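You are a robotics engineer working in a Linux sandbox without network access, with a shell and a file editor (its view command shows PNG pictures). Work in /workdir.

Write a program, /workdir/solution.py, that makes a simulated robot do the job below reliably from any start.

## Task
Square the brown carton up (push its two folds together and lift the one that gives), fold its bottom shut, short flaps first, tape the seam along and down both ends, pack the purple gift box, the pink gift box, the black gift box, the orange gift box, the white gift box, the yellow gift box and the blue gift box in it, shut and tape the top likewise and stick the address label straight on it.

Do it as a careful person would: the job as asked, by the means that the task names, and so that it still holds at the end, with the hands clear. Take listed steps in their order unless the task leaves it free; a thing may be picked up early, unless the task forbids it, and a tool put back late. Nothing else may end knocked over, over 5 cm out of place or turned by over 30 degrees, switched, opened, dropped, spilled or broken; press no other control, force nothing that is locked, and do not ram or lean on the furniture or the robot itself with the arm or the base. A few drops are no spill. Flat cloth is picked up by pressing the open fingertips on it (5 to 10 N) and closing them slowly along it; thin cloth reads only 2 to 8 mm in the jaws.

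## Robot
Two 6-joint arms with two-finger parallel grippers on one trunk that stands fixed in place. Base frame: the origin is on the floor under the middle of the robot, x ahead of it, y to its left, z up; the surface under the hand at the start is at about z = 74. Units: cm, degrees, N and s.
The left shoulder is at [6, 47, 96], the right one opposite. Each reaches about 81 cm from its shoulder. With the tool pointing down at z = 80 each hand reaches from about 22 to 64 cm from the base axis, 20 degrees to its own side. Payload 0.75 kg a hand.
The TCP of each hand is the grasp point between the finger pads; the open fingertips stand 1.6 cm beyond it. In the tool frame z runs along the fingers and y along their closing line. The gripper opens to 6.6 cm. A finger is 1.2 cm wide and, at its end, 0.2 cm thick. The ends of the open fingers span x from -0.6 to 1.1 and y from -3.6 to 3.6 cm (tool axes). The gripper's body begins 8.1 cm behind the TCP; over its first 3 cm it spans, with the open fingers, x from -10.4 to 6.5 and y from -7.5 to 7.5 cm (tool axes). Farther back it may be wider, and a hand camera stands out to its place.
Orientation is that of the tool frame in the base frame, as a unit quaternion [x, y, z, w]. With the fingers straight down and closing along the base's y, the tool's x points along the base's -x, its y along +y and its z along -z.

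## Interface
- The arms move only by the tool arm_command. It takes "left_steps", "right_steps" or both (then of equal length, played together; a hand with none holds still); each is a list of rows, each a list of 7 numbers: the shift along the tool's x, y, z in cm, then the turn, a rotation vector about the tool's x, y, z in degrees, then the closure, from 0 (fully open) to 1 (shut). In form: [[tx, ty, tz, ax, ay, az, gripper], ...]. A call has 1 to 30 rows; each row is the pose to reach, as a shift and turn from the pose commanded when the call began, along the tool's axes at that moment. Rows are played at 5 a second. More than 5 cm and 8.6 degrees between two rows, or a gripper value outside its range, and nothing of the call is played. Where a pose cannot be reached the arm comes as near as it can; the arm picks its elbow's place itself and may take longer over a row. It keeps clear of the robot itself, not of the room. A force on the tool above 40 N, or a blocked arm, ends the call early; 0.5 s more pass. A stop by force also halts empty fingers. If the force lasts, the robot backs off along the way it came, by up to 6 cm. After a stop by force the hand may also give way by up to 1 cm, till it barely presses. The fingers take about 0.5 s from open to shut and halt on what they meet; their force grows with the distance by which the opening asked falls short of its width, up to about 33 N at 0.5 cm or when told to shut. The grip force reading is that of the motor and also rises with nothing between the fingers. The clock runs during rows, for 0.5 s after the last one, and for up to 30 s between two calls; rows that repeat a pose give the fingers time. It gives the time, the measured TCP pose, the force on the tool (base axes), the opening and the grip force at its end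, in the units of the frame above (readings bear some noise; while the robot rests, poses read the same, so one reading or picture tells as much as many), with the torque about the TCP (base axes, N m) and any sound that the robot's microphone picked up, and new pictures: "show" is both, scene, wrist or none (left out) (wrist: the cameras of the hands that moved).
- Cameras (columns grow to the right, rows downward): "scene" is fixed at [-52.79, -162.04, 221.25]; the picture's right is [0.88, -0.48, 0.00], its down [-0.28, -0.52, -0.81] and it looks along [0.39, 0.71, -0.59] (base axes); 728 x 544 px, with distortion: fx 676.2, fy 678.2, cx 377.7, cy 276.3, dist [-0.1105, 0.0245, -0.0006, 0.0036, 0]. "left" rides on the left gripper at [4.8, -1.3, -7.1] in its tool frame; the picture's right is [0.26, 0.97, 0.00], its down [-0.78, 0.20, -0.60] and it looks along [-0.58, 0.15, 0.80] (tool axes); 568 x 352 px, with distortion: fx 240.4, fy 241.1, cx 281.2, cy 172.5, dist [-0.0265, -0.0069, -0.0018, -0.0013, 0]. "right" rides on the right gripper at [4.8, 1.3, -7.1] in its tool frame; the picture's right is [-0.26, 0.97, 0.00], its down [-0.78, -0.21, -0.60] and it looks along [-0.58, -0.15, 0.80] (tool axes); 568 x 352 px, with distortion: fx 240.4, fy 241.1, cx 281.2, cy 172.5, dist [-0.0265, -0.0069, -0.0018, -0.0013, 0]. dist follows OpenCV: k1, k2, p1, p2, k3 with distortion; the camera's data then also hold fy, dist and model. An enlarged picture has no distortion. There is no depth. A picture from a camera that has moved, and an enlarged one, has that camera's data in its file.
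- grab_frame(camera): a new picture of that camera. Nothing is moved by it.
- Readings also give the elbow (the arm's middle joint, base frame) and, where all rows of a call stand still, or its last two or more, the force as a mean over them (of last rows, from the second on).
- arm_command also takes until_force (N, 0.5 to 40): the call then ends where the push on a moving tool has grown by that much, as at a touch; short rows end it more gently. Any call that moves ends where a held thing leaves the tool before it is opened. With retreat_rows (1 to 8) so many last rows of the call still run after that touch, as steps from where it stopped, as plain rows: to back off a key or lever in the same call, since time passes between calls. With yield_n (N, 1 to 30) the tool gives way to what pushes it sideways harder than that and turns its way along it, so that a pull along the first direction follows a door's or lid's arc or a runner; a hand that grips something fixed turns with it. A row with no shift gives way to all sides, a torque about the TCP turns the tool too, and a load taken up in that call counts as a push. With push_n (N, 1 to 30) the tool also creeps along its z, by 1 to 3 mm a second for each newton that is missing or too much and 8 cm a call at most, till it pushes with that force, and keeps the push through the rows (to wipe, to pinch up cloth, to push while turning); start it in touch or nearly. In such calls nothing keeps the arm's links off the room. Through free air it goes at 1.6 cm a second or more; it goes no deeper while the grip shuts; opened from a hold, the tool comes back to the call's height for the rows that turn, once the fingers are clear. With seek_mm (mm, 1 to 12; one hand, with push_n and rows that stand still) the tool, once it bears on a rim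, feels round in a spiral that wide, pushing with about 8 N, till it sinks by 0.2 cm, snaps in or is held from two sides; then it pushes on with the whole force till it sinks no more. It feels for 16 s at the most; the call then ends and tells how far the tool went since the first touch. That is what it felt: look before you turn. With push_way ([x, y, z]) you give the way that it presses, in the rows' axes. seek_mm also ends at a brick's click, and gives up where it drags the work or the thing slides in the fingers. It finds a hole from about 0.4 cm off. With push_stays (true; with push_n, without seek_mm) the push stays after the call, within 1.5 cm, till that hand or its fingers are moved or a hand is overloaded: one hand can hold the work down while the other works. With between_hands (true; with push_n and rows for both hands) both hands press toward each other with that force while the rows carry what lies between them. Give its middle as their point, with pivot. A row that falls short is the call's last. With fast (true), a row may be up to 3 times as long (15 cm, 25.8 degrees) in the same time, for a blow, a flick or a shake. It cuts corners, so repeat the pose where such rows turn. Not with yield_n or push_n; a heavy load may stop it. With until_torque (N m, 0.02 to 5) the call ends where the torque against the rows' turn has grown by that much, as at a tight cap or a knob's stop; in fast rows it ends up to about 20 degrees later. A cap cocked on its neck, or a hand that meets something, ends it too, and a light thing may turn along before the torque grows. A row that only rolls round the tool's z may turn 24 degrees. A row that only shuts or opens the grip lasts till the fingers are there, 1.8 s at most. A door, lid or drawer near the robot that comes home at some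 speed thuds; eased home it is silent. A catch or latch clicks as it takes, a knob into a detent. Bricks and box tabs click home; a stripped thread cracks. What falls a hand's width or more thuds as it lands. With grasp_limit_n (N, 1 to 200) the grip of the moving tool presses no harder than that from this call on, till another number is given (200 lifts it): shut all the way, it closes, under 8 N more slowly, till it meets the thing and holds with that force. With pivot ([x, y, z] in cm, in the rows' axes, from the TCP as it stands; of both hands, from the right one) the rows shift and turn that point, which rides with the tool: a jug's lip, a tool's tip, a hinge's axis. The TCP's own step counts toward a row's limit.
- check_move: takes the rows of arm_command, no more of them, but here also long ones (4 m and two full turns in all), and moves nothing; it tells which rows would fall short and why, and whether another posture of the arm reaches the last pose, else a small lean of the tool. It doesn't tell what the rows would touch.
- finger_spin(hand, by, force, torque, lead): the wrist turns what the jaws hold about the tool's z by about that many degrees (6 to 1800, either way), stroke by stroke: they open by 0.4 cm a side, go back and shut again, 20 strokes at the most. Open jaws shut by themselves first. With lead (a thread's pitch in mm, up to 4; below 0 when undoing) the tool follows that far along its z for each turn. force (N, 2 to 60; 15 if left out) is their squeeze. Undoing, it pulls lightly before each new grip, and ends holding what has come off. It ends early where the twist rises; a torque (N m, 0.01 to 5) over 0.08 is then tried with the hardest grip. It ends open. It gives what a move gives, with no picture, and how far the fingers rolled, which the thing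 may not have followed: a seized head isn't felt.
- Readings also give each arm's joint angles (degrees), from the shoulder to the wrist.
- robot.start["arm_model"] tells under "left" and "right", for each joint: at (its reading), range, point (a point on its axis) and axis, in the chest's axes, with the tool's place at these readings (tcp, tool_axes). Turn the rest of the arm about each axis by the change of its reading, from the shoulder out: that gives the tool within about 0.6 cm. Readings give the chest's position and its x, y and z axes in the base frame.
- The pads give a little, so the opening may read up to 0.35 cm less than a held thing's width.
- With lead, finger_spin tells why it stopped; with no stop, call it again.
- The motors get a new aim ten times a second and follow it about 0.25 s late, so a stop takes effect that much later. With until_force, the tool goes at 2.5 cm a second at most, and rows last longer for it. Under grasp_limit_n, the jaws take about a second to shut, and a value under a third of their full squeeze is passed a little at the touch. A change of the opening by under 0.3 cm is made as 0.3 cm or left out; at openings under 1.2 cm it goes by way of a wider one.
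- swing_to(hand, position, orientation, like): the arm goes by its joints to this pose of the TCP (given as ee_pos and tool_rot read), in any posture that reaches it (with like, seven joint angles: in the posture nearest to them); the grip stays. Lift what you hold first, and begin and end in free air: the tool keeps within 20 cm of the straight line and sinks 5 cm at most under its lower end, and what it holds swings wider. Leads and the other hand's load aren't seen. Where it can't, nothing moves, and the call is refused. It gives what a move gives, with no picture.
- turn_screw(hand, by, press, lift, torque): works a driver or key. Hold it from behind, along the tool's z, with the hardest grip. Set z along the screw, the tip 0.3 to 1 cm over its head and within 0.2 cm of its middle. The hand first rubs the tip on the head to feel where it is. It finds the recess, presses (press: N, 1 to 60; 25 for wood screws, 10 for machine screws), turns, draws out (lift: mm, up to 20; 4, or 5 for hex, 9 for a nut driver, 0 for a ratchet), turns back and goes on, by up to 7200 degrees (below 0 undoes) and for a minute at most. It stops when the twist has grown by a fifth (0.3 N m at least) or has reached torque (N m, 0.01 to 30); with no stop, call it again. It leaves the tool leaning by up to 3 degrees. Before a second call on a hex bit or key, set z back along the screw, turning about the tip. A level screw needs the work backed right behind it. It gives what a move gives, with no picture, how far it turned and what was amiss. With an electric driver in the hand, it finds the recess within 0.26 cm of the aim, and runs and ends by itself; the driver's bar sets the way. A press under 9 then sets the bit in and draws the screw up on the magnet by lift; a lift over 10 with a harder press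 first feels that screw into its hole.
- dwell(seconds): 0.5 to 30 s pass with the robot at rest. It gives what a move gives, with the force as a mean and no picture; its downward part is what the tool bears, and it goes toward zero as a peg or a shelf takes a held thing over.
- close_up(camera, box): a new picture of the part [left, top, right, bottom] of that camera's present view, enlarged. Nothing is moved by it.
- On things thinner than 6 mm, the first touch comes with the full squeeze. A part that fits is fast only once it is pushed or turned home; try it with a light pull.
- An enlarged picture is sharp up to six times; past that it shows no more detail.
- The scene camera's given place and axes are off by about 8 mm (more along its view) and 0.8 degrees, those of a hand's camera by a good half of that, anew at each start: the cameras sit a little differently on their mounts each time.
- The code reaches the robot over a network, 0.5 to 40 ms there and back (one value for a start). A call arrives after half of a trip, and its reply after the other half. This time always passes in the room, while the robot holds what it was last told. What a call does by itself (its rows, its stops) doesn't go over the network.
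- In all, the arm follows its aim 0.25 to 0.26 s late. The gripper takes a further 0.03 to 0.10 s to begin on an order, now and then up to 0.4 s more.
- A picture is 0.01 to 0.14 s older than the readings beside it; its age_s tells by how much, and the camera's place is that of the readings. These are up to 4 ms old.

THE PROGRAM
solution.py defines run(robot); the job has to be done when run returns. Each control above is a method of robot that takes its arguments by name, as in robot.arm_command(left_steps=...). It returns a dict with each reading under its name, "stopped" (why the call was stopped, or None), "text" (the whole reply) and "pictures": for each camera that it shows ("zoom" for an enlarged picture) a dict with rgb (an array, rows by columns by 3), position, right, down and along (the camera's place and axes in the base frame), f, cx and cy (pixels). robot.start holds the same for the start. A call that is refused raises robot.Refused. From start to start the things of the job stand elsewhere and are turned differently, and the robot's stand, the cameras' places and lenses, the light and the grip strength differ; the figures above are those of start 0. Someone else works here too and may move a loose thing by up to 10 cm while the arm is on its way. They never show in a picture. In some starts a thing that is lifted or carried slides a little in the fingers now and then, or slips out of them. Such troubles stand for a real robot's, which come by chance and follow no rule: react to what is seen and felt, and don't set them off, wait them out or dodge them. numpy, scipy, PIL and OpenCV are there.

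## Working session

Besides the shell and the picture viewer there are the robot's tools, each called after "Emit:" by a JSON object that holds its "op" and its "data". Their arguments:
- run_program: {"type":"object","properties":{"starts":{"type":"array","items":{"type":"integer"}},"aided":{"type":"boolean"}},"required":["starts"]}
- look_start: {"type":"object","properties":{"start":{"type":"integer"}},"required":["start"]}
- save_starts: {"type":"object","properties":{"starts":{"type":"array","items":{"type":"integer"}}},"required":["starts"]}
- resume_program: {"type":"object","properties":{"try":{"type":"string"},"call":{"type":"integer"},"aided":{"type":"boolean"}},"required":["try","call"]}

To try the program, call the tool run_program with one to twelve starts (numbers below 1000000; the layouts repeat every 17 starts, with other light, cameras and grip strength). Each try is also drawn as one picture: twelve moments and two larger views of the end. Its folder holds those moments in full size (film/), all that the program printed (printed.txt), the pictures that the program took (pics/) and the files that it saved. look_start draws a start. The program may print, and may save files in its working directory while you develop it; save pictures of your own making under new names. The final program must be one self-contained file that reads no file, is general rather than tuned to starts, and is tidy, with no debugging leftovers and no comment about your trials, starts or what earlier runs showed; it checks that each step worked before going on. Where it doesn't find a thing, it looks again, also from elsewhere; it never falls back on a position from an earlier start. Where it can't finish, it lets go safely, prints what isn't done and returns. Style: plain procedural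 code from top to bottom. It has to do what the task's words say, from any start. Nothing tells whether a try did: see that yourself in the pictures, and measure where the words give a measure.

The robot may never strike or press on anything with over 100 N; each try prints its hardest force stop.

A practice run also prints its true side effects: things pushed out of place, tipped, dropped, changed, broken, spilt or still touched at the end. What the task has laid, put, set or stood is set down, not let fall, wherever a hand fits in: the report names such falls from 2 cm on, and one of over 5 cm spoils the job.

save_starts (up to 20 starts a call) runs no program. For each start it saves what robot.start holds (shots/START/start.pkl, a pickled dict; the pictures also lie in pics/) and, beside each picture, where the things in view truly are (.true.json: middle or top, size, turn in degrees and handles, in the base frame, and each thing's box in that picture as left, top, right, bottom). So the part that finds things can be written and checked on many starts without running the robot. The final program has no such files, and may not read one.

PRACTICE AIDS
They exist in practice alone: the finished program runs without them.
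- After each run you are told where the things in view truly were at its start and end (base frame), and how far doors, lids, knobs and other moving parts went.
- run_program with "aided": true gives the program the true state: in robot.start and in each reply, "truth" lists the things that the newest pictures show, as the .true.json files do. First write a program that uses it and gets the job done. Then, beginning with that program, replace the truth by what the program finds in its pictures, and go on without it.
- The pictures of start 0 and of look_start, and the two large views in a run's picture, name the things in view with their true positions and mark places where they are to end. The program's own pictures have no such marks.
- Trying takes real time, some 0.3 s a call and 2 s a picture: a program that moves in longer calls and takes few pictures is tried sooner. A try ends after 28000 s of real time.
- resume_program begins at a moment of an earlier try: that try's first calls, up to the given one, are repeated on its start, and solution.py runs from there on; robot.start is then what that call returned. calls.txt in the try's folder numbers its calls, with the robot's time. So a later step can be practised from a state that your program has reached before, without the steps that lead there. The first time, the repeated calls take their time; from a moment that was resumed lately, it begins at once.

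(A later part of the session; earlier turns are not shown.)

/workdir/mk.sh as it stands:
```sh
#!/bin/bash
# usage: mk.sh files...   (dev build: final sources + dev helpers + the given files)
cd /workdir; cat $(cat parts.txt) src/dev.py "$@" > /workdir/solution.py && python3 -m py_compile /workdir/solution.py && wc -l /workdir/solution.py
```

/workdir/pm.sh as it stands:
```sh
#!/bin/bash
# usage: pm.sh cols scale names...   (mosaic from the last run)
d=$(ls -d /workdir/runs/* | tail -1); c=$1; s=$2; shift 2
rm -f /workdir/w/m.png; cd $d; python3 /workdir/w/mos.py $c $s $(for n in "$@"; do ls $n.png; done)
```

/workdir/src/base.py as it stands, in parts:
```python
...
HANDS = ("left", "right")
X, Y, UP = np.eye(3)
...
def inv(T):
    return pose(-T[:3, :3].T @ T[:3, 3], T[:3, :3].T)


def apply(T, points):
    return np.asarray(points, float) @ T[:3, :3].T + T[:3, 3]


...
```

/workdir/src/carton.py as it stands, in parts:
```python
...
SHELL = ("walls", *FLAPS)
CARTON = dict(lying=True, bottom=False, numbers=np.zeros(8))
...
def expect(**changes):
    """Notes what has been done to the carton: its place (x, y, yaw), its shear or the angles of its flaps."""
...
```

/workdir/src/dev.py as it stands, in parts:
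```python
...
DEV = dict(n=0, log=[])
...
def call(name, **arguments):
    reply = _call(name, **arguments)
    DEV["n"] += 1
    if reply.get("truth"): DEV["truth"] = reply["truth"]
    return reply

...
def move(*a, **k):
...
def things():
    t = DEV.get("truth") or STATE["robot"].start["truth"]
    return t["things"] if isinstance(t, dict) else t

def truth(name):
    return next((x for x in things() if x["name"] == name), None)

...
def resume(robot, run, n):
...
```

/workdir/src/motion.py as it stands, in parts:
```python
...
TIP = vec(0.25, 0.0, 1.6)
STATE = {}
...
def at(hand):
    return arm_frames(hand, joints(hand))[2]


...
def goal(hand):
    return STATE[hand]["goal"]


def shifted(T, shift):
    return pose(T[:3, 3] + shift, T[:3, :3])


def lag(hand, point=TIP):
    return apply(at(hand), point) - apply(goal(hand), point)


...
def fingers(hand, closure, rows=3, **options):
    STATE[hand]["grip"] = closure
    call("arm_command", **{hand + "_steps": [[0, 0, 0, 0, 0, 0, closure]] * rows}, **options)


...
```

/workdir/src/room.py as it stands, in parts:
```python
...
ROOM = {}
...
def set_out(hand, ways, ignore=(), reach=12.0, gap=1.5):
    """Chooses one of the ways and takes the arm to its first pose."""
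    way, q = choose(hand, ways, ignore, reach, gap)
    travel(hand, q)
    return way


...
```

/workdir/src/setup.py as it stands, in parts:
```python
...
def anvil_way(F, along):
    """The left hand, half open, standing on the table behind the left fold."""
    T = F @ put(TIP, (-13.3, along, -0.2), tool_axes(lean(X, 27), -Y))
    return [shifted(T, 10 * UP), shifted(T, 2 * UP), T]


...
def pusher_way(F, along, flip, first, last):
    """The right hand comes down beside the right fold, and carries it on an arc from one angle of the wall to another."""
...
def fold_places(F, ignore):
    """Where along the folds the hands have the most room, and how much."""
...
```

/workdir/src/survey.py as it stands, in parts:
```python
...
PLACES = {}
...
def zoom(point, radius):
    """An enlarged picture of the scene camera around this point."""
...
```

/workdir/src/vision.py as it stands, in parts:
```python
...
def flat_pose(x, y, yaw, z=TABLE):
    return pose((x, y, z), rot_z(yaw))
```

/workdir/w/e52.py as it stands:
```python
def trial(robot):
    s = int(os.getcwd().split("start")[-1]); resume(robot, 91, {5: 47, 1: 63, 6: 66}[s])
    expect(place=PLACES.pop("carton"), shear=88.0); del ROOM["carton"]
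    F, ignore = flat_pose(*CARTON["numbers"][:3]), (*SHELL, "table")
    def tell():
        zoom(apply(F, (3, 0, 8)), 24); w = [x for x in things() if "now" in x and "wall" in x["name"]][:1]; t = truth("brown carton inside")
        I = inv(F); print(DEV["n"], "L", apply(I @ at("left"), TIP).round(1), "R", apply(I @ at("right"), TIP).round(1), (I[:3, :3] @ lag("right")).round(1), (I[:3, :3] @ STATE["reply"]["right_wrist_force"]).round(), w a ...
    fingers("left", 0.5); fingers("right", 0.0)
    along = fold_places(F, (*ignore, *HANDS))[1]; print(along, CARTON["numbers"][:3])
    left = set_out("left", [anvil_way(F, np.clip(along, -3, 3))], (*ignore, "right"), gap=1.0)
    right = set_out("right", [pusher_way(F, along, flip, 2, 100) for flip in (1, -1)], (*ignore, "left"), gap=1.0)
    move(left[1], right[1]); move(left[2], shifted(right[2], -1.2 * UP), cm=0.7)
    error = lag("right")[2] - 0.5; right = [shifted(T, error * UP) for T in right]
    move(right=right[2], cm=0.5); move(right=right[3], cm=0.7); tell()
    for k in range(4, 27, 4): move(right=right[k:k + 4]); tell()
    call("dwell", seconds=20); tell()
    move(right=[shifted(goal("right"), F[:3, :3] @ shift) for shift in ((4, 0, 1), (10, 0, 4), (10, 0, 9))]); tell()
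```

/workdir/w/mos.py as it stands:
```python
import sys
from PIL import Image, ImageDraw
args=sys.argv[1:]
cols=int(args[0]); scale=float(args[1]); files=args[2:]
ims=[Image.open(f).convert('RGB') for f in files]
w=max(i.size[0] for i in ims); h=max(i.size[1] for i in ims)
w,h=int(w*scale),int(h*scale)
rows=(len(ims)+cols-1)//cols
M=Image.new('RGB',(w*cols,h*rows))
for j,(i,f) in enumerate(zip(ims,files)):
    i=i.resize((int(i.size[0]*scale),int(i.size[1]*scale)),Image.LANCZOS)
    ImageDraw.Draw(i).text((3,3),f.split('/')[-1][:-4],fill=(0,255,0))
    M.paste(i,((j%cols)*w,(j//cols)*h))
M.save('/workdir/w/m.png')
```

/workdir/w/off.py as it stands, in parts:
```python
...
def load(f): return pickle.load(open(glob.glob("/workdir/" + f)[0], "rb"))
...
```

```bash
cd /workdir; cat src/dev.py; cat src/flaps.py
```

```text
import pickle, os, glob, copy
from PIL import Image
np.set_printoptions(precision=2, suppress=True, linewidth=200)
DEV = dict(n=0, log=[])
_call = call

def call(name, **arguments):
    reply = _call(name, **arguments)
    DEV["n"] += 1
    if reply.get("truth"): DEV["truth"] = reply["truth"]
    return reply

_move = move
def move(*a, **k):
    ok = _move(*a, **k)
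    r = STATE["reply"]
    for h in HANDS:
        if k.get(h) is not None and ok:
            s = STATE[h]
            DEV["log"].append((h, s["q"], posture(h, s["aim"], s["q"])[0], posture(h, at(h), s["q"])[0], s["slack"], r[h + "_wrist_force"], r[h + "_ft_torque"], DEV["n"], s["load"]))
    return ok

def show(h, tag=""):
    r = STATE["reply"]; T = at(h); A = goal(h)
    print(DEV["n"], tag, h[0], "pos", T[:3, 3].round(1), "lag", lag(h).round(1), "rot", rotvec(T[:3, :3] @ A[:3, :3].T).round(1), "F", np.round(r[h + "_wrist_force"]), "w", r[h + "_grip_width"], "q", joints(h).round().astype(int))

def dproject(p, X):
    d = np.atleast_2d(X) - p["position"]
    z = d @ p["along"]
    x, y = d @ p["right"] / z, d @ p["down"] / z
    return np.column_stack([p["cx"] + p["f"] * x, p["cy"] + p.get("fy", p["f"]) * y])

def snap(cam, name=None, box=None):
    r = call("grab_frame", camera=cam) if box is None else call("close_up", camera=cam, box=[int(b) for b in box])
    p = next(iter(r["pictures"].values()))
    name = "%s%03d" % (name or cam[0], DEV["n"])
    Image.fromarray(p["rgb"]).save(name + ".png")
    pickle.dump(p | {"truth": r.get("truth"), "tools": {h: at(h) for h in HANDS}, "q": {h: motor_angles(h) for h in HANDS}, "w": {h: opening(h) for h in HANDS}, "slack": {h: STATE[h]["slack"] for h in HANDS}}, open(name + ".pkl", "wb"))
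    return p

def dzoom(X, radius=25):
    p = DEV.get("scene") or STATE["robot"].start["pictures"]["scene"]
    u, v = dproject(p, X)[0]
    r = radius * p["f"] / np.linalg.norm(X - p["position"])
    return snap("scene", "z", [max(0, u - r * 1.33), max(0, v - r), min(727, u + r * 1.33), min(543, v + r)])

def things():
    t = DEV.get("truth") or STATE["robot"].start["truth"]
    return t["things"] if isinstance(t, dict) else t

def truth(name):
    return next((x for x in things() if x["name"] == name), None)

def angles(X=None, radius=25):
    snap("scene") if X is None else dzoom(np.asarray(X, float), radius)
    short = lambda s: "".join(w[0] for w in s.replace("brown carton", "").replace("bottom", "B").replace("top", "T").replace("flap", "").replace("wall", "W").replace("red tape", "").split()) or "C"
    print("   ", DEV["n"], "; ".join("%s %s" % (short(x["name"]), "%d" % x["now"] if "now" in x else (x.get("centre", x.get("top")), x.get("yaw"), x.get("tilt"))) for x in sorted(things(), key=lambda x: x["name"]) if "carton" in x["name"] or "tape" in x["name"]))

_view_of = view_of
def view_of(picture, hand=None):
    v = _view_of(picture, hand)
    name = "%s%03d" % (hand[0] if hand else "S" if "dist" in picture and np.any(picture["dist"]) else "z", DEV["n"])
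    if "robot" in STATE and DEV.get("save", True):
        pickle.dump(picture | {"truth": DEV.get("truth"), "q": {h: motor_angles(h) for h in HANDS}, "w": {h: opening(h) for h in HANDS}, "cal": calib()}, open(name + ".pkl", "wb"))
        Image.fromarray(picture["rgb"]).save(name + ".png")
    v["file"] = name
    return v

def calib():
    return copy.deepcopy(dict(mount=MOUNT, shoulder=SHOULDER, offsets={h: STATE[h]["offsets"] for h in HANDS}, places=PLACES, room=ROOM, carton=CARTON, gun=GUN, held={h: STATE[h]["held"] for h in HANDS}))

def versus():
    """Found places against the truth."""
    T = {t["name"]: t for t in things()}; out = []
    for n, p in PLACES.items():
        t = next((t for k, t in T.items() if "yaw" in t and "centre" in t and (k == "brown carton" if n == "carton" else n + " gift" in k if n in GIFTS else k.endswith(n))), None)
        if t: out.append("%s %.1f %.1f %.0f" % (n[:3], p[0] - t["centre"][0], p[1] - t["centre"][1], wrap(p[2] - t["yaw"], 90 if n in GIFTS else 360)))
    print("   vs truth:", "; ".join(out))

def checkpoint(**extra):
    keep = {k: v for k, v in STATE.items() if k != "robot"}
    keep["reply"] = {k: v for k, v in keep["reply"].items() if k != "pictures"}
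    pickle.dump(dict(state=keep, n=DEV["n"], truth=DEV.get("truth"), scene=DEV.get("scene") or STATE["robot"].start["pictures"]["scene"], extra=extra, cal=calib()), open("ck%d.pkl" % DEV["n"], "wb"))
    print("CHECKPOINT", DEV["n"])

def resume(robot, run, n):
    c = pickle.load(open("/workdir/runs/%03d_start%s/ck%d.pkl" % (run, DEV.get("start") or os.getcwd().split("start")[-1], n), "rb"))
    if "state" in c: STATE.update(c["state"])
    else:
        STATE["reply"] = c["last"]
        for h in HANDS: STATE[h] = dict(q=c["q"][h], grip=c["grip"][h], load=None, slack=c["slack"][h], goal=c["goal"][h], aim=c["aim"][h])
    STATE["robot"] = robot
    if "cal" in c:
        for d, k in ((MOUNT, "mount"), (SHOULDER, "shoulder"), (PLACES, "places"), (ROOM, "room"), (CARTON, "carton"), (GUN, "gun")): d.update(c["cal"].get(k, {}))
    DEV.update(n=c["n"], scene=c["scene"], truth=c.get("truth"))
    return c["extra"]

def run(robot):
    try:
        trial(robot)
    except (Trouble, robot.Refused) as e:
        import traceback; print("TROUBLE", DEV["n"], e, [f.name for f in traceback.extract_tb(e.__traceback__)][2:]); checkpoint(); snap("scene")
    pickle.dump(DEV["log"], open("log.pkl", "wb"))
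    print(" " * 2500)

def state(tag=""):
    """The carton as believed, against the truth."""
    print(tag, "believed", CARTON["numbers"].round(1))
    angles(carton_now()[:3, 3], 28)

def start_or_resume(robot, run=None, n=None):
    if run: return resume(robot, run, n)
    begin(robot); mount_cameras(); furnish()
    STATE["scene"] = view_of(robot.start["pictures"]["scene"])
    survey(); GUN['home'] = PLACES['gun']; checkpoint()

if False:
    _roll = roll
    def roll(*places):
        for p in (places if DEV.get("slow") else [None]):
            _roll(*([p] if p else places)); C = inv(carton_now()); K0 = gun_in_tool(*GUN["seat"])
            print("  ", DEV["n"], "cmd", np.round(p or places[-1], 1), "read", (apply(C @ at("right") @ K0, ROLLER) - TOP * UP).round(1), "w", opening("right"), "left lag", (C[:3, :3] @ lag("left")).round(1))

def gifts_truth(names=GIFTS):
    C = inv(carton_now()); out = []
    for n in names:
        t = truth(n + " gift box")
        if t: out.append("%s %s y%d t%d" % (n[:3], apply(C, t["centre"]).round(1), wrap(t["yaw"] - CARTON["numbers"][2], 90), t.get("tilt", 0)))
    t = truth("brown carton inside")
    print("   in C:", "; ".join(out), t and (apply(C, t["top"]).round(1), t["yaw"]))


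STEPS = "lay_ready square stand_up crease_short_flaps fold_long_flaps tape_shut tip_over stand_up pack_all fold_top_flaps tape_shut stick_label".split()
def whole(robot, run=None, n=None, last=99):
    first = (start_or_resume(robot, run, n) or {}).get("step", 0)
    if not run: versus()
    for k, step in list(enumerate(STEPS))[first:last]:
        DEV["step"] = step
        globals()[step]()
        print("==", k, step, "t=%d" % STATE["reply"]["time_s"], end=" "); checkpoint(step=k + 1)
    print("ALL DONE")


# ---------------------------------------------------------------- flaps

def on_flap(flap, angles, radius, along=0.0, side=1):
    """Places for a fingertip beside a flap at these angles: outside it (side 1) or inside (-1), `along` the carton's x or y."""
    H = carton_now() @ hinge_of(flap, angle_of("shear"))[0]
    along *= np.cross(FLAPS[flap], UP).sum()
    return [apply(H, rot_x(-angle) @ (along, -0.5 * side, radius)) for angle in angles]


def inward(flap):
    return carton_now()[:3, :3] @ FLAPS[flap]


def short_way(flap, roll, last, along=0.0):
    """A shut hand folds a short flap, and on into the carton."""
    angles, axes = np.linspace(min(angle_of(flap), 0) - 20, last, 20), tool_axes(-UP, rot_z(roll) @ inward(flap))
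    way = [put(TIP, place, turn(np.cross(inward(flap), UP), np.interp(angle, (0, 90, 165), (30, 20, -12))) @ axes)
           for angle, place in zip(angles, on_flap(flap, angles, 6.0, along))]
    return [shifted(way[0], 2 * UP - 2 * inward(flap))] + way


def back_out(way, flap):
    """The way back from a folded short flap."""
    return way[11:][::-1] + [shifted(way[11], 7 * UP - 2 * inward(flap))]


def crease_short_flaps():
    """Folds both short flaps so far in that they stay shut."""
    for attempt in range(3):
        for hand in HANDS:
            fingers(hand, 1.0)
        ways = {hand: [short_way(hand + "hand", roll, 170) for roll in (58, -58, 122, -122)] for hand in HANDS}
        left, right = set_out_both(ways, ("walls", "lefthand", "righthand"), gap=0.8)
        move(left[1:], right[1:], cm=1.0)
        call("dwell", seconds=6)
        move(back_out(left, "lefthand"), back_out(right, "righthand"))
        expect(lefthand=92, righthand=92, shear=0)
        inspect(lefthand=(0, 110), righthand=(0, 110))
        if min(angle_of("lefthand"), angle_of("righthand")) > 84:
            return
    raise Trouble("the short flaps would not stay down")


def long_ways(flap, last=110):
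    """A shut hand folds a long flap from outside, and ends bearing on it."""
    angles = np.linspace(min(angle_of(flap), 0) - 20, last, 16)
    ways = [[put(TIP, place, tool_axes(lean(rot_z(slant) @ inward(flap), slope), flip * np.cross(inward(flap), UP)))
             for place in on_flap(flap, angles, 6.0, -2.5)] for slope, slant in ((36, 0), (44, 0), (44, 15), (44, 30), (52, 30)) for flip in (1, -1)]
    return [[shifted(way[0], 2 * UP - inward(flap))] + way for way in ways]


def holding_ways(first, along):
    """The open left hand brings the far flap down with one finger; the other one lands on the near flap."""
    ways = []
    for slope, slant, flip in [(slope, slant, flip) for slope in (48, 56) for slant in (38, 50) for flip in (1, -1)]:
        way_in = rot_z(slant) @ inward("far")
        across = np.cross(way_in, UP)
        way = [put(TIP, place + 3.45 * across, tool_axes(lean(way_in, slope), flip * across))
               for place in on_flap("far", np.linspace(first, 95, 8), 6.6, along)]
        ways.append([shifted(way[0], 3 * UP - 2 * way_in)] + way + [shifted(way[-1], -1.6 * UP)])
    return ways


def hold_both():
    """While the right hand keeps the near flap down, the left one takes over both long flaps."""
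    tip, outward = apply(goal("right"), TIP), -inward("near")
    flatter = put(TIP, (*tip[:2], carton_now()[2, 3] + HALF[2] - 0.7), turn(np.cross(UP, outward), 18) @ goal("right")[:3, :3])
    move(shifted(goal("left"), 10 * UP - 5 * inward("far")), flatter)
    expect(near=90, far=45)
    fingers("left", 0.0)
    move(left=set_out("left", holding_ways(25, 8.5) + holding_ways(25, 7.0), SHELL, gap=0.5)[1:], cm=1.0)
    expect(far=90)
    move(right=shifted(goal("right"), 10 * UP + 8 * outward))


def fold_long_flaps():
    """Folds both long flaps at once, so that the light carton stays where it is."""
    left, right = set_out_both(dict(left=long_ways("far"), right=long_ways("near")), SHELL, gap=0.8)
    move(left[1:], right[1:], cm=1.0)
    hold_both()


def fold_top_flaps():
    """Creases the right short flap; the left one lies on the gift boxes and is held till the near long flap keeps it down."""
    for hand in HANDS:
        fingers(hand, 1.0)
    ways = dict(left=[short_way("lefthand", roll, 96, 4.0) for roll in (45, -135, 20, -160)],
                right=[short_way("righthand", roll, 170, 3.0) for roll in (58, -58, 122, -122)])
    left, right = set_out_both(ways, ("walls", "lefthand", "righthand"), gap=0.8)
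    move(left[1:], right[1:], cm=1.0)
    call("dwell", seconds=10)
    move(right=back_out(right, "righthand"))
    clamp = put(TIP, apply(left[-1], TIP), turn(inward("lefthand") + 0.5 * inward("near"), -16) @ left[-1][:3, :3])
    move(left=[clamp, shifted(clamp, -2.4 * UP)], cm=0.7)
    expect(lefthand=98, righthand=96)
    move(right=set_out("right", long_ways("near"), SHELL, gap=0.8)[1:], cm=1.0)
    expect(near=90)
    move(left=shifted(clamp, 12 * UP - 4 * inward("lefthand")))
    move(left=set_out("left", long_ways("far"), SHELL, gap=0.8)[1:], cm=1.0)
    hold_both()
```

```bash
cd /workdir; cat src/room.py
```

```text
# ---------------------------------------------------------------- keeping clear

ROOM = {}
BERTH = 3.0


def prism(T, outline, low, high):
    """A convex solid: the corners of its lower and upper face, anticlockwise. Over eight corners a face, it counts as round."""
    outline = np.asarray(outline, float)
    return np.array([apply(T, np.column_stack([outline, np.full(len(outline), z)])) for z in (low, high)])


def block(T, low, high):
    return prism(T, [(low[0], low[1]), (high[0], low[1]), (high[0], high[1]), (low[0], high[1])], low[2], high[2])


def drum(T, centre, radius, low, high, corners=32):
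    angles = np.linspace(0, 2 * np.pi, corners, endpoint=False)
    return prism(T, np.column_stack([np.cos(angles), np.sin(angles)]) * radius + centre[:2], low, high)


def furnish():
    """The robot's stand, the table and the walls, as blocks that the arms keep out of."""
    here = np.eye(4)
    ROOM.update(table=[block(here, (10, -120, 60), (100, 90, TABLE))],
                room=[block(here, (85, -120, 60), (100, 90, 200)), block(here, (-40, 64, 60), (100, 90, 200))],
                neighbour=[block(here, (20, -120, 60), (100, -66, 92)), block(here, (55, -120, 60), (100, -62, 112))],
                stand=[block(here, (-24, -61, 77), (17.6, 61, 83.8)), block(here, (-24, -7, 70), (-8, 7, 165))])


def hand_balls(hand):
    """Balls that cover the hand, in the tool's frame: a centre and a radius each."""
    half = opening(hand) / 2
    fingers_ = [(0.25 + edge * (0.25 + 0.18 * back), side * (half + 0.1 + 0.17 * back), 1.6 - back, 0.3 + 0.19 * back)
                for side in (1, -1) for edge in (1, -1) for back in (0.25, 1.2, 2.3, 3.6, 5.0, 6.6)]
    rail = [(0, y, -8.8, 2.4) for y in (-5.6, -2.8, 0, 2.8, 5.6)]
    return np.array(fingers_ + rail + [(4.8, -1.3 * SIDE[hand], -8.2, 2.5), (-8.5, 0, -12, 3.4), (-4.5, 0, -12.3, 3),
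                                       (0, 0, -13, 3.8), (0, 0, -19, 4)])


def balls_along(first, last, count, radius):
    return np.column_stack([np.linspace(first, last, count), np.full(count, radius)])


def arm_balls(hand, q):
    """Balls that cover the hand, what it holds and the arm, in the base frame; the last five are the arm's foot."""
    elbow, wrist, T = arm_frames(hand, q)
    balls = np.vstack([hand_balls(hand), STATE[hand]["held"]])
    knee = SHOULDER[hand] + rot_z(-SIDE[hand] * q[0]) @ rot_y(q[1]) @ UP * 30
    return np.vstack([np.column_stack([apply(T, balls[:, :3]), balls[:, 3]]), balls_along(wrist, elbow, 7, 4.5)[1:],
                      balls_along(knee, SHOULDER[hand], 7, 4.0)[:6], balls_along(SHOULDER[hand], SHOULDER[hand] - 8 * UP, 2, 8.5)])


def other(hand):
    return HANDS[hand == "left"]


def ruler(blocks):
    """A function that tells the gaps between each of these blocks and some balls."""
    blocks = np.array(blocks)
    edges = np.stack([blocks[:, 0, 1], blocks[:, 0, 3], blocks[:, 1, 0]], 1) - blocks[:, :1, 0]
    centres, sizes = blocks.mean((1, 2)), np.linalg.norm(edges, axis=2)
    axes = (edges / sizes[..., None]).transpose(0, 2, 1)

    def gaps(balls):
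        beyond = np.abs((balls[:, :3] - centres[:, None]) @ axes) - sizes[:, None] / 2
        return np.linalg.norm(beyond.clip(0), axis=2) + beyond.max(2).clip(max=0) - balls[:, 3]

    return gaps


def blocks_but(ignore):
    return [solid for name, solids in ROOM.items() if name not in ignore for solid in solids]


def gauge(hand, ignore=()):
    """A function that tells, for joint angles, the gap between this arm and each block, and last the other arm or its own foot."""
    outside, beside = ruler(blocks_but(ignore)), arm_balls(hand, joints(hand))[-2:]
    if other(hand) not in ignore:
        beside = np.vstack([beside, arm_balls(other(hand), joints(other(hand))) + (0, 0, 0, 1)])

    def gaps(q):
        balls = arm_balls(hand, q)[:-5]
        apart = np.linalg.norm(balls[:, None, :3] - beside[:, :3], axis=2) - balls[:, 3:] - beside[:, 3]
        return np.append(outside(balls).min(1), apart.min())

    return gaps


def sweep(a, b):
    """About how far the hand goes between two postures, in cm."""
    return np.abs(b - a) @ vec(0.9, 0.9, 0.7, 0.35, 0.35, 0.2)


def route(hand, first, last):
    """Postures by which the arm gets from one to the other without touching anything."""
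    gaps = gauge(hand)
    need = np.minimum(BERTH, np.minimum(gaps(first), gaps(last)) - 0.3)

    def free(a, b):
        return all((gaps(q) >= need).all() for q in np.linspace(a, b, 3 + int(sweep(a, b) / 2.5)))

    if free(first, last):
        return [last]
    chance = np.random.default_rng(0)
    stops = (first + chance.uniform(-0.2, 1.2, (900, 1)).clip(0, 1) * (last - first)
             + chance.normal(size=(900, 6)) * chance.uniform(0.2, 1.3, (900, 1)) * (25, 30, 30, 30, 30, 25))
    stops = [q for q in stops if (q > JOINT_LOW + 12).all() and (q < JOINT_HIGH - 4).all() and abs(q[4]) > 10
             and 25 < q[2] < 150 and (gaps(q) >= need + 1).all()]
    ahead, behind = [], []
    for stop in sorted(stops, key=lambda q: sweep(first, q) + sweep(q, last)):
        reached, leads = free(first, stop), free(stop, last)
        if reached and leads:
            return [stop, last]
        for a, b in [(stop, b) for b in behind[:8] if reached] + [(a, stop) for a in ahead[:8] if leads]:
            if free(a, b):
                return [a, b, last]
        ahead, behind = ahead + [stop] * reached, behind + [stop] * leads
    raise Trouble("the %s arm has no free way" % hand)


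def glide(hand, first, last):
    """Swings between two postures; in parts where the tool would stray far from the straight line, or the robot finds no way."""
    postures = np.linspace(first, last, 13)
    path = np.array([arm_frames(hand, q)[2][:3, 3] for q in postures])
    stray = np.linalg.norm(path - np.linspace(path[0], path[-1], 13), axis=1).max()
    if stray < 14 and path[:, 2].min() > path[[0, -1], 2].min() - 3:
        try:
            if swing(hand, last):
                return
            raise Trouble("the %s arm met something on its way" % hand)
        except STATE["robot"].Refused:
            if sweep(first, last) < 15:
                move(**{hand: [arm_frames(hand, q)[2] for q in postures[3::3]]})
                return
    middle = next((postures[k] for k in (6, 5, 7, 4, 8) if abs(postures[k, 4]) > 10), postures[6])
    glide(hand, first, middle)
    glide(hand, middle, last)


def travel(hand, q):
    """Takes the arm through free air to these joint angles."""
    stops = [joints(hand)] + route(hand, joints(hand), q)
    for first, last in zip(stops, stops[1:]):
        glide(hand, first, last)


def rate(hand, ways, ignore=(), reach=12.0, gap=1.5):
    """Of these ways, the first that the arm can follow with room to spare, else the best one: its merit (1 at best,
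    below 0 if it cannot be followed), its number, the way itself and the posture that it begins in."""
    gaps, best = gauge(hand, ignore), (-9.0, None, None, None)
    for number, way in enumerate(ways):
        for postures, margin in follow(hand, way):
            if margin / reach > best[0]:
                merit = min(margin / reach, min(gaps(q).min() for q in postures) / gap, 1.0)
                best = max(best, (merit - sweep(joints(hand), postures[0]) / 5000, number, way, postures[0]), key=lambda item: item[0])
        if best[0] > 0.93:
            break
    return best


def choose(hand, ways, ignore=(), reach=12.0, gap=1.5):
    merit, _, way, q = rate(hand, ways, ignore, reach, gap)
    if merit < -0.3:
        raise Trouble("the %s hand cannot get there" % hand)
    return way, q


def set_out(hand, ways, ignore=(), reach=12.0, gap=1.5):
    """Chooses one of the ways and takes the arm to its first pose."""
    way, q = choose(hand, ways, ignore, reach, gap)
    travel(hand, q)
    return way


def set_out_both(ways, ignore=(), reach=12.0, gap=1.5):
    """Chooses a way for each hand, so that the two can be played together, and takes the arms to their first poses."""
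    rated = [sorted((rate(hand, [way], (*ignore, other(hand)), reach, gap) for way in ways[hand]), key=lambda item: -round(item[0], 1))[:8]
             for hand in HANDS]
    bodies = [[np.array([arm_balls(hand, posture(hand, T, item[3])[0]) for T in item[2]]) for item in items if item[0] > -0.3]
              for hand, items in zip(HANDS, rated)]
    best = -0.3, None
    for left, a in zip(rated[0], bodies[0]):
        for right, b in zip(rated[1], bodies[1]):
            apart = np.linalg.norm(a[:, :, None, :3] - b[:, None, :, :3], axis=3) - a[:, :, None, 3] - b[:, None, :, 3]
            merit = min(left[0], right[0], apart.min() / 1.5)
            best = (merit, (left, right)) if merit > best[0] + 0.08 else best
    if best[1] is None:
        raise Trouble("the hands cannot get there together")
    for hand, item in zip(HANDS, best[1]):
        travel(hand, item[3])
    return [item[2] for item in best[1]]


def facing(hand, place, along, roll=0.0):
    """Tool axes with the fingers this way and the camera toward the shoulder, then rolled."""
    outward = unit((np.asarray(place) - SHOULDER[hand]) * (1, 1, 0))
    return tool_axes(along, np.cross(UP, outward)) @ rot_z(roll)
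```

```bash
cd /workdir; cat src/tape.py
```

```text
# ---------------------------------------------------------------- taping

GRIP, NOSE, GUN_WEIGHT = vec(-7.5, -1.72, 0.0), vec(15.3, 0.0, -2.9), 4.5
TOP = HALF[2] + BOARD
GUN = {}


def gun_in_tool(droop, x=0.25, z=1.4, roll=0.0, pitch=0.0):
    """The tape gun in the tool's frame: at a droop of 90 degrees it hangs along the fingers."""
    return pose((x, 0, z), rot_y(droop + 180) @ from_rotvec((roll, 0, pitch))) @ pose(-GRIP)


def gun_grip(place, raised, K):
    """The tool's pose on the tape gun that lay at this place and is raised about its nose."""
    return flat_pose(*place, TABLE + 2.9) @ pose(NOSE, rot_y(raised)) @ pose(-NOSE) @ inv(K)


def carry_gun(numbers):
    K = gun_in_tool(*numbers)
    balls = np.array([(x, -1.72, 0, 2.2) for x in (-14, -11, -4)] + [(*ROLLER, 2.8), (10.5, -3.5, 0, 2.8)]
                     + [(*(ROLL + 3 * heading(60 * k)), 3.0) for k in range(6)])
    GUN["seat"] = numbers
    STATE["right"].update(held=np.column_stack([apply(K, balls[:, :3]), balls[:, 3]]), load=(apply(K, (2, 0, 0)), 0.6 * GUN_WEIGHT * UP))


def held_gun(droops):
    """Notes how the tape gun sits in the right hand. Tells if it is there."""
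    if not 1.6 < opening("right") < 3.4:
        return False
    STATE["right"]["held"] = np.zeros((0, 4))
    T = at("right")
    views = [look("right"), look("left"), zoom(apply(T @ gun_in_tool(droops[0]), ROLL), 22)]
    fits = [fit_edges(views, lambda x: gun_solids(T @ gun_in_tool(*x)), (droop, 0.25, 1.0, 0, 0), (10, 1, 1, 2, 3), (24, 16, 10, 6, 4, 3, 2),
                      others=blocks_but(["gun"])) for droop in droops]
    numbers, errors, share = max(fits, key=lambda fit: fit[2])
    print("gun", numbers.round(1), round(share, 2))
    carry_gun(numbers)
    return share > 0.3


def take_gun():
    """Takes the tape gun by its handle, and lets it swing round in the fingers till it hangs as it is needed."""
    for attempt in range(4):
        fingers("right", 0.0)
        ways = lambda: [from_above(gun_grip(PLACES["gun"], 0, gun_in_tool(droop)), 8) for droop in (20, 10, 0, 35)]
        set_out("right", ways(), ["gun"], gap=0.8)
        if find_again("right", "gun", [look("right"), zoom(vec(*PLACES["gun"][:2], TABLE), 20)]) > 2.0:
            continue
        way = min(ways(), key=lambda way: np.linalg.norm(rotvec(goal("right")[:3, :3].T @ way[0][:3, :3])))
        move(right=[shifted(way[1], 3 * UP), way[1]], cm=1.5)
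        fingers("right", 1.0, 5, grasp_limit_n=200)
        if 1.6 < opening("right") < 3.4:
            hanging = gun_grip(PLACES["gun"], 90, gun_in_tool(139))
            hanging[:3, 3] = (*way[1][:2, 3] + 8 * heading(PLACES["gun"][2])[:2], TABLE + 27)
            move(right=[pose(hanging[:3, 3], way[1][:3, :3]), hanging], cm=2.0)
            fingers("right", 1.0, 8, grasp_limit_n=10)
            fingers("right", 1.0, 6, grasp_limit_n=200)
            if held_gun((140, 132, 148, 122)):
                del ROOM["gun"], PLACES["gun"]
                return
        let_go("right", 0.0)
    raise Trouble("could not pick up the tape gun")


def put_gun_back():
    """Stands the tape gun on its nose and lays it down, letting it swing back in the fingers."""
    if held_gun(GUN["seat"][:1]):
        seat, lying = GUN["seat"], lambda droop: vec(droop, *GUN["seat"][1:3], 0, 0)
        ways = [[gun_grip(GUN["home"], raised * t, gun_in_tool(*(t * seat + (1 - t) * lying(droop)))) for t in np.linspace(1, 0, 8)]
                for raised in (70, 60) for droop in (20, 5, 35)]
        STATE["right"]["held"] = np.zeros((0, 4))
        way, q = choose("right", [[shifted(way[0], 5 * UP)] + way for way in ways], gap=0.8)
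        carry_gun(seat)
        travel("right", q)
        move(right=way[1], cm=1.5)
        STATE["right"]["load"] = None
        move(right=way[2:], cm=1.5)
    let_go("right", 0.0)
    note("gun", GUN["home"])
    find_again("right", "gun", [look("right"), zoom(vec(*GUN["home"][:2], TABLE), 22)])


def rolling(x, z, slope, y=0.0):
    """The tool's pose that has the roller's axis at this place of the carton, z counted from its top, with the handle ahead."""
    axes = np.column_stack([rot_y(-slope) @ -X, rot_y(-slope) @ UP, Y])
    return carton_now() @ put(ROLLER, (x, y, TOP + z), axes) @ inv(gun_in_tool(*GUN["seat"]))


def roll(*places):
    move(right=[rolling(*place) for place in places], cm=0.7, degrees=4)


def backing_ways():
    """The open left hand stands against the left end wall."""
    ways = []
    for slope, flip in [(slope, flip) for slope in (35, 25, 45) for flip in (1, -1)]:
        T = carton_now() @ put(TIP, (-HALF[0] - 0.4, 0, TOP - 3), tool_axes(lean(X, slope), flip * Y))
        ways.append([shifted(T, -4 * inward("lefthand")), T])
    return ways


def roller_lag():
    return carton_now()[:3, :3].T @ lag("right", apply(gun_in_tool(*GUN["seat"]), ROLLER))


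def tape_left_end():
    set_out("right", [[rolling(-16, -4.8, 88)]], gap=1.0)
    roll((-14, -4.8, 88), (-9.3, -4.8, 88), (-9.3, -0.5, 88), (-12.5, 1, 86), (-12.5, 3, 82))


def tape_top(first, last):
    """Sets the roller on the seam and runs it along in short runs, as long as it is felt to bear on the top."""
    landing, depth = np.clip(first, -9.5, 9.5), -0.6
    roll((landing, 3, 78), (landing, depth, 78, -0.6))
    for x in (first, *np.arange(first + 3, last, 5), last):
        if roller_lag()[2] < 0.5 or abs(roller_lag()[0]) > 2.5:
            break
        depth = np.clip(depth + roller_lag()[2] - 1.7, -1.8, 0.4)
        roll((x - roller_lag()[0], depth, 78, -0.6))


def tape_right_end():
    move(left=set_out("left", backing_ways(), SHELL)[1], cm=1.0)
    set_out("right", [[rolling(16.5, -0.7, 25)]], gap=1.0)
    roll((15, -0.7, 25), (10, -0.7, 25), (10, -5.5, 25), (16, -5.5, 25))
    move(shifted(goal("left"), -4 * inward("lefthand")), [rolling(20, -5, 35), rolling(25, -3, 70)], cm=1.5)


def tape_seam():
    """Runs the tape up the left end, along the seam and down the right end."""
    tape_left_end()
    glance("left")
    tape_top(-11.3, -9)
    move(left=shifted(goal("left"), 5 * UP - 12 * inward("far")))
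    tape_top(-9, 11.5)
    roll((12, 3, 78))
    glance("left")
    tape_right_end()


def tape_shows(view, spot_, along):
    """How much more orange the seam is at this spot than the board beside it."""
    C, tints = carton_now(), []
    for across in ((-1.5, -0.8, 0.8, 1.5), (-5.5, -4.5, 4.5, 5.5)):
        points = apply(C, [spot_ + y * Y + step * along for y in across for step in (-0.5, 0.5)])
        tints.append(tints_at(view, points[~hidden(points, view["eye"][:3, 3], [block(C, -HALF, HALF)])])[0])
    return (np.median(tints[0], 0) - np.median(tints[1], 0)) @ (1, -0.5, 0) if min(map(len, tints)) > 3 else 0.0


def is_taped():
    """Looks whether the tape lies all along the seam and down both ends."""
    spots = [(vec(x, 0, TOP + 0.1), X) for x in np.linspace(-10.5, 10.5, 8)]
    spots += [(vec(x, 0, TOP - z), UP) for x in (-HALF[0] - 0.3, HALF[0] + 0.3) for z in (1.3, 3.6)]
    views = inspect()
    for hand, x, bearing, tilt in (("left", -12, 0, 50), ("right", 12, -60, 45), ("left", 0, 70, 35), ("right", 0, 50, 40), ("right", 12, -80, 55)):
        shows = [max(tape_shows(view, *item) for view in views) for item in spots]
        print("tape", np.round(shows, 2))
        if min(shows) > 0.12:
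            return True
        views.append(peek(hand, apply(carton_now(), (x, 0, 3)), bearing, tilt, distance=27))
    return all(max(tape_shows(view, *item) for view in views) > 0.12 for item in spots)


def tape_shut():
    """Tapes the seam that the left hand holds shut, and again while any of the tape is missing."""
    for attempt in range(3):
        take_gun()
        tape_seam()
        put_gun_back()
        if is_taped():
            return
        for hand in HANDS:
            fingers(hand, 1.0)
        fold_long_flaps()
    raise Trouble("the tape would not stick all along")
```

```bash
cd /workdir; for s in 0 1 2 3 6; do echo "== $s"; grep -v '^ *$' runs/091_start$s/printed.txt | sed -n 1,12p | cut -c1-170 | grep -v "vs truth"; python3 - <<E
import pickle,glob
for f in sorted(glob.glob('runs/091_start$s/ck*.pkl'),key=lambda f:int(f.split('ck')[-1][:-4]))[1:2]:
    c=pickle.load(open(f,'rb')); print(f, c['cal']['places'].get('carton'))
E
done; ./pm.sh 3 0.5 'runs/092_start5/z06[68].png' 'runs/092_start5/z07[02].png' 'runs/092_start5/z06[24].png'
```

```text
== 0
CHECKPOINT 42
== 0 lay_ready t=98 CHECKPOINT 77
inspect [ 34.8  -0.8 -76.1  -3.8  -1.    1.7   0.6   2.1] [np.float64(0.62)]
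== 1 square t=145 CHECKPOINT 94
inspect [ 36.2  -2.3 -50.    1.9  -8.8  -0.8  -0.3   0.7] [np.float64(0.72), np.float64(0.23)]
== 2 stand_up t=171 CHECKPOINT 110
inspect [ 36.2  -2.2 -50.1   2.1  -9.3  -2.4 106.4 107.3] [np.float64(0.74)]
== 3 crease_short_flaps t=203 CHECKPOINT 124
== 4 fold_long_flaps t=224 CHECKPOINT 133
gun [142.2   1.1   1.3  -0.    1.3] 0.66
glance [ 36.3  -2.1 -50.7   1.8  90.   90.9 106.4 107.9] 0.6
runs/091_start0/ck77.pkl [ 34.99975116   2.71531254 -75.41500468]
== 1
CHECKPOINT 42
== 0 lay_ready t=76 CHECKPOINT 63
inspect [ 40.3  -5.6 -94.4  33.6   0.4   3.1   5.1   0.5] [np.float64(0.64)]
inspect [ 39.6 -11.3 -98.6  -2.7   2.    0.6   1.4  -0.4] [np.float64(0.63)]
== 1 square t=172 CHECKPOINT 98
inspect [ 36.5  -1.7 -53.4   2.    4.1  -1.6  -0.4   0. ] [np.float64(0.55), np.float64(0.14)]
== 2 stand_up t=200 CHECKPOINT 114
stopped: stopped in row 3 (right hand): the force on the tool passed its limit at 47 N (the readings are from after the stop); the commanded pose is now the measured one
stopped: stopped in row 4 (right hand): the force on the tool passed its limit at 41 N (the readings are from after the stop); the commanded pose is now the measured one
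inspect [ 37.   -1.  -59.9  -0.6   4.8  -2.8 104.1   1.2] [np.float64(0.15)]
inspect [ 39.4   2.6 -35.4   2.7   1.4  -2.8  87.3   0.5] [np.float64(0.25)]
runs/091_start1/ck63.pkl [ 40.79151691  -0.32372187 -88.40205971]
== 2
CHECKPOINT 42
== 0 lay_ready t=77 CHECKPOINT 65
stopped: stopped in row 9 (right hand): the force on the tool passed its limit at 40 N (the readings are from after the stop); the commanded pose is now the measured one
inspect [ 35.7   4.6 -90.5  -2.5  -0.4  -1.1  -3.1   0.1] [np.float64(0.64)]
== 1 square t=128 CHECKPOINT 84
inspect [ 35.9  -2.2 -48.5   2.9  -0.1  -1.6  -0.8  -1.4] [np.float64(0.57), np.float64(0.24)]
== 2 stand_up t=155 CHECKPOINT 101
inspect [ 36.1  -2.2 -50.6   1.9   0.4  -3.3 105.1 106.3] [np.float64(0.62)]
== 3 crease_short_flaps t=187 CHECKPOINT 115
== 4 fold_long_flaps t=209 CHECKPOINT 124
gun [142.3   0.6   0.6   0.   -1. ] 0.51
runs/091_start2/ck65.pkl [ 36.03631343  10.23293554 -87.78332211]
== 3
CHECKPOINT 42
== 0 lay_ready t=79 CHECKPOINT 65
inspect [ 44.3   3.2 -91.7  -2.    0.3   2.3   2.7   0.5] [np.float64(0.73)]
== 1 square t=130 CHECKPOINT 83
inspect [ 36.6  -1.6 -49.7   3.5   0.4  -0.4  -1.1  -0.3] [np.float64(0.67), np.float64(0.17)]
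== 2 stand_up t=158 CHECKPOINT 100
inspect [ 36.5  -1.4 -49.9   1.9  -1.5   0.6 106.  106.2] [np.float64(0.73)]
== 3 crease_short_flaps t=190 CHECKPOINT 114
== 4 fold_long_flaps t=212 CHECKPOINT 123
gun [143.8   1.1   1.6  -0.3  -0.2] 0.69
glance [ 36.5  -0.9 -51.1   2.7  89.6  90.6 106.3 106.3] 0.56
runs/091_start3/ck65.pkl [ 44.6620993    7.14047176 -90.53314841]
== 6
CHECKPOINT 43
== 0 lay_ready t=81 CHECKPOINT 66
inspect [ 44.1  -3.  -97.6  18.    0.   -0.4   6.8   3.2] [np.float64(0.76)]
inspect [  41.6   -9.5 -106.5    8.7    0.3    0.     7.7    2.5] [np.float64(0.65)]
== 1 square t=176 CHECKPOINT 100
inspect [ 36.9  -2.8 -49.7  11.8   2.   -0.6   8.   -0.3] [np.float64(0.59), np.float64(0.16)]
== 2 stand_up t=204 CHECKPOINT 116
stopped: stopped in row 6 (right hand): the force on the tool passed its limit at 45 N (the readings are from after the stop) (hand on the other arm); the commanded pose 
stopped: stopped in row 4 (right hand): the force on the tool passed its limit at 56 N (the readings are from after the stop) (hand on the other arm); the commanded pose 
inspect [ 39.2  -0.9 -45.2  -2.    0.1   0.3  83.9  -1.8] [np.float64(0.18)]
inspect [ 37.5   7.8 -33.7   2.3  -0.2   2.8  67.6  63.4] [np.float64(0.17)]
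runs/091_start6/ck66.pkl [ 44.26906604   2.10941588 -90.44040909]ls: cannot access 'runs/092_start5/z06[68].png.png': No such file or directory
ls: cannot access 'runs/092_start5/z07[02].png.png': No such file or directory
ls: cannot access 'runs/092_start5/z06[24].png.png': No such file or directory
Traceback (most recent call last):
  File "/workdir/w/mos.py", line 6, in <module>
    w=max(i.size[0] for i in ims); h=max(i.size[1] for i in ims)
ValueError: max() iterable argument is empty
```

View /workdir/w/m.png

```text
The path /workdir/w/m.png does not exist. Please provide a valid path.
```

```bash
cd /workdir; cat pm.sh; ./pm.sh 3 0.5 'runs/092_start5/z06[468]' 'runs/092_start5/z07[02]'; sed -i 's/{5: 47, 1: 63, 6: 66}/{5: 47, 1: 63, 6: 66, 3: 65, 2: 65}/' w/e52.py; ./mk.sh w/e52.py
```

```text
#!/bin/bash
# usage: pm.sh cols scale names...   (mosaic from the last run)
d=$(ls -d /workdir/runs/* | tail -1); c=$1; s=$2; shift 2
rm -f /workdir/w/m.png; cd $d; python3 /workdir/w/mos.py $c $s $(for n in "$@"; do ls $n.png; done)
2204 /workdir/solution.pyls: cannot access 'runs/092_start5/z06[468].png': No such file or directory
ls: cannot access 'runs/092_start5/z07[02].png': No such file or directory
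Traceback (most recent call last):
  File "/workdir/w/mos.py", line 6, in <module>
    w=max(i.size[0] for i in ims); h=max(i.size[1] for i in ims)
ValueError: max() iterable argument is empty
```

View /workdir/w/m.png

```text
The path /workdir/w/m.png does not exist. Please provide a valid path.
```

```bash
cd /workdir; ./pm.sh 3 0.5 'z06[468]' 'z07[02]'; ls runs/092_start5 | head -30
```

```text
calls.txt
film
film.png
log.pkl
pics
printed.txt
solution.py
z056.pkl
z056.png
z058.pkl
z058.png
z060.pkl
z060.png
z062.pkl
z062.png
z064.pkl
z064.png
z066.pkl
z066.png
z068.pkl
z068.png
z070.pkl
z070.png
z072.pkl
z072.png
```

View /workdir/w/m.png

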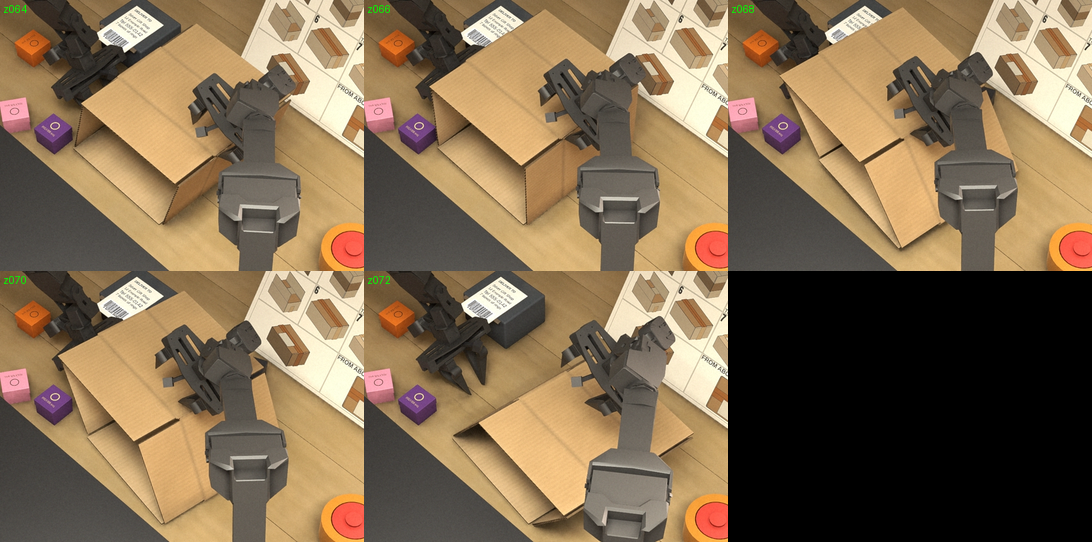

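```bash
cd /workdir; cat > w/e53.py <<'E'

def trial(robot):
    s = int(os.getcwd().split("start")[-1]); resume(robot, 91, {5: 47, 1: 63, 6: 66, 3: 65, 2: 65}[s])
    expect(place=PLACES.pop("carton"), shear=88.0); del ROOM["carton"]
    F, ignore = flat_pose(*CARTON["numbers"][:3]), (*SHELL, "table")
    def tell():
        zoom(apply(F, (3, 0, 8)), 24); w = [x for x in things() if "now" in x and "wall" in x["name"]][:1]; t = truth("brown carton inside")
        I = inv(F); print(DEV["n"], "L", apply(I @ at("left"), TIP).round(1), "R", apply(I @ at("right"), TIP).round(1), (I[:3, :3] @ lag("right")).round(1), (I[:3, :3] @ STATE["reply"]["right_wrist_force"]).round(), w and (w[0]["name"][13], w[0]["now"]), t and (apply(I, t["top"])[:2].round(1) + (0, 4.5), t["yaw"]))
    fingers("left", 0.5); fingers("right", 0.0)
    along = fold_places(F, (*ignore, *HANDS))[1]; print(along, CARTON["numbers"][:3])
    left = set_out("left", [anvil_way(F, np.clip(along, -3, 3))], (*ignore, "right"), gap=1.0)
    right = set_out("right", [pusher_way(F, along, flip, 2, 100) for flip in (1, -1)], (*ignore, "left"), gap=1.0)
    move(left[1], right[1]); move(left[2], shifted(right[2], -1.2 * UP), cm=0.7)
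    error = lag("right")[2] - 0.5; right = [shifted(T, error * UP) for T in right]
    move(right=right[2], cm=0.5); move(right=right[3], cm=0.7)
    if s == 3:
        move(right=right[4:]); tell()
    else:
        move(right=right[4:-3]); tell(); move(right=right[-3:]); tell()
        for k in range(3):
            move(right=shifted(goal("right"), F[:3, :3] @ (-0.5, 0, -1.7)), cm=0.7); tell()
    call("dwell", seconds=20); tell()
    move(right=[shifted(goal("right"), F[:3, :3] @ shift) for shift in ((4, 0, 1), (10, 0, 4), (10, 0, 9))]); tell()
E
./mk.sh w/e53.py
```

```text
2209 /workdir/solution.py
```

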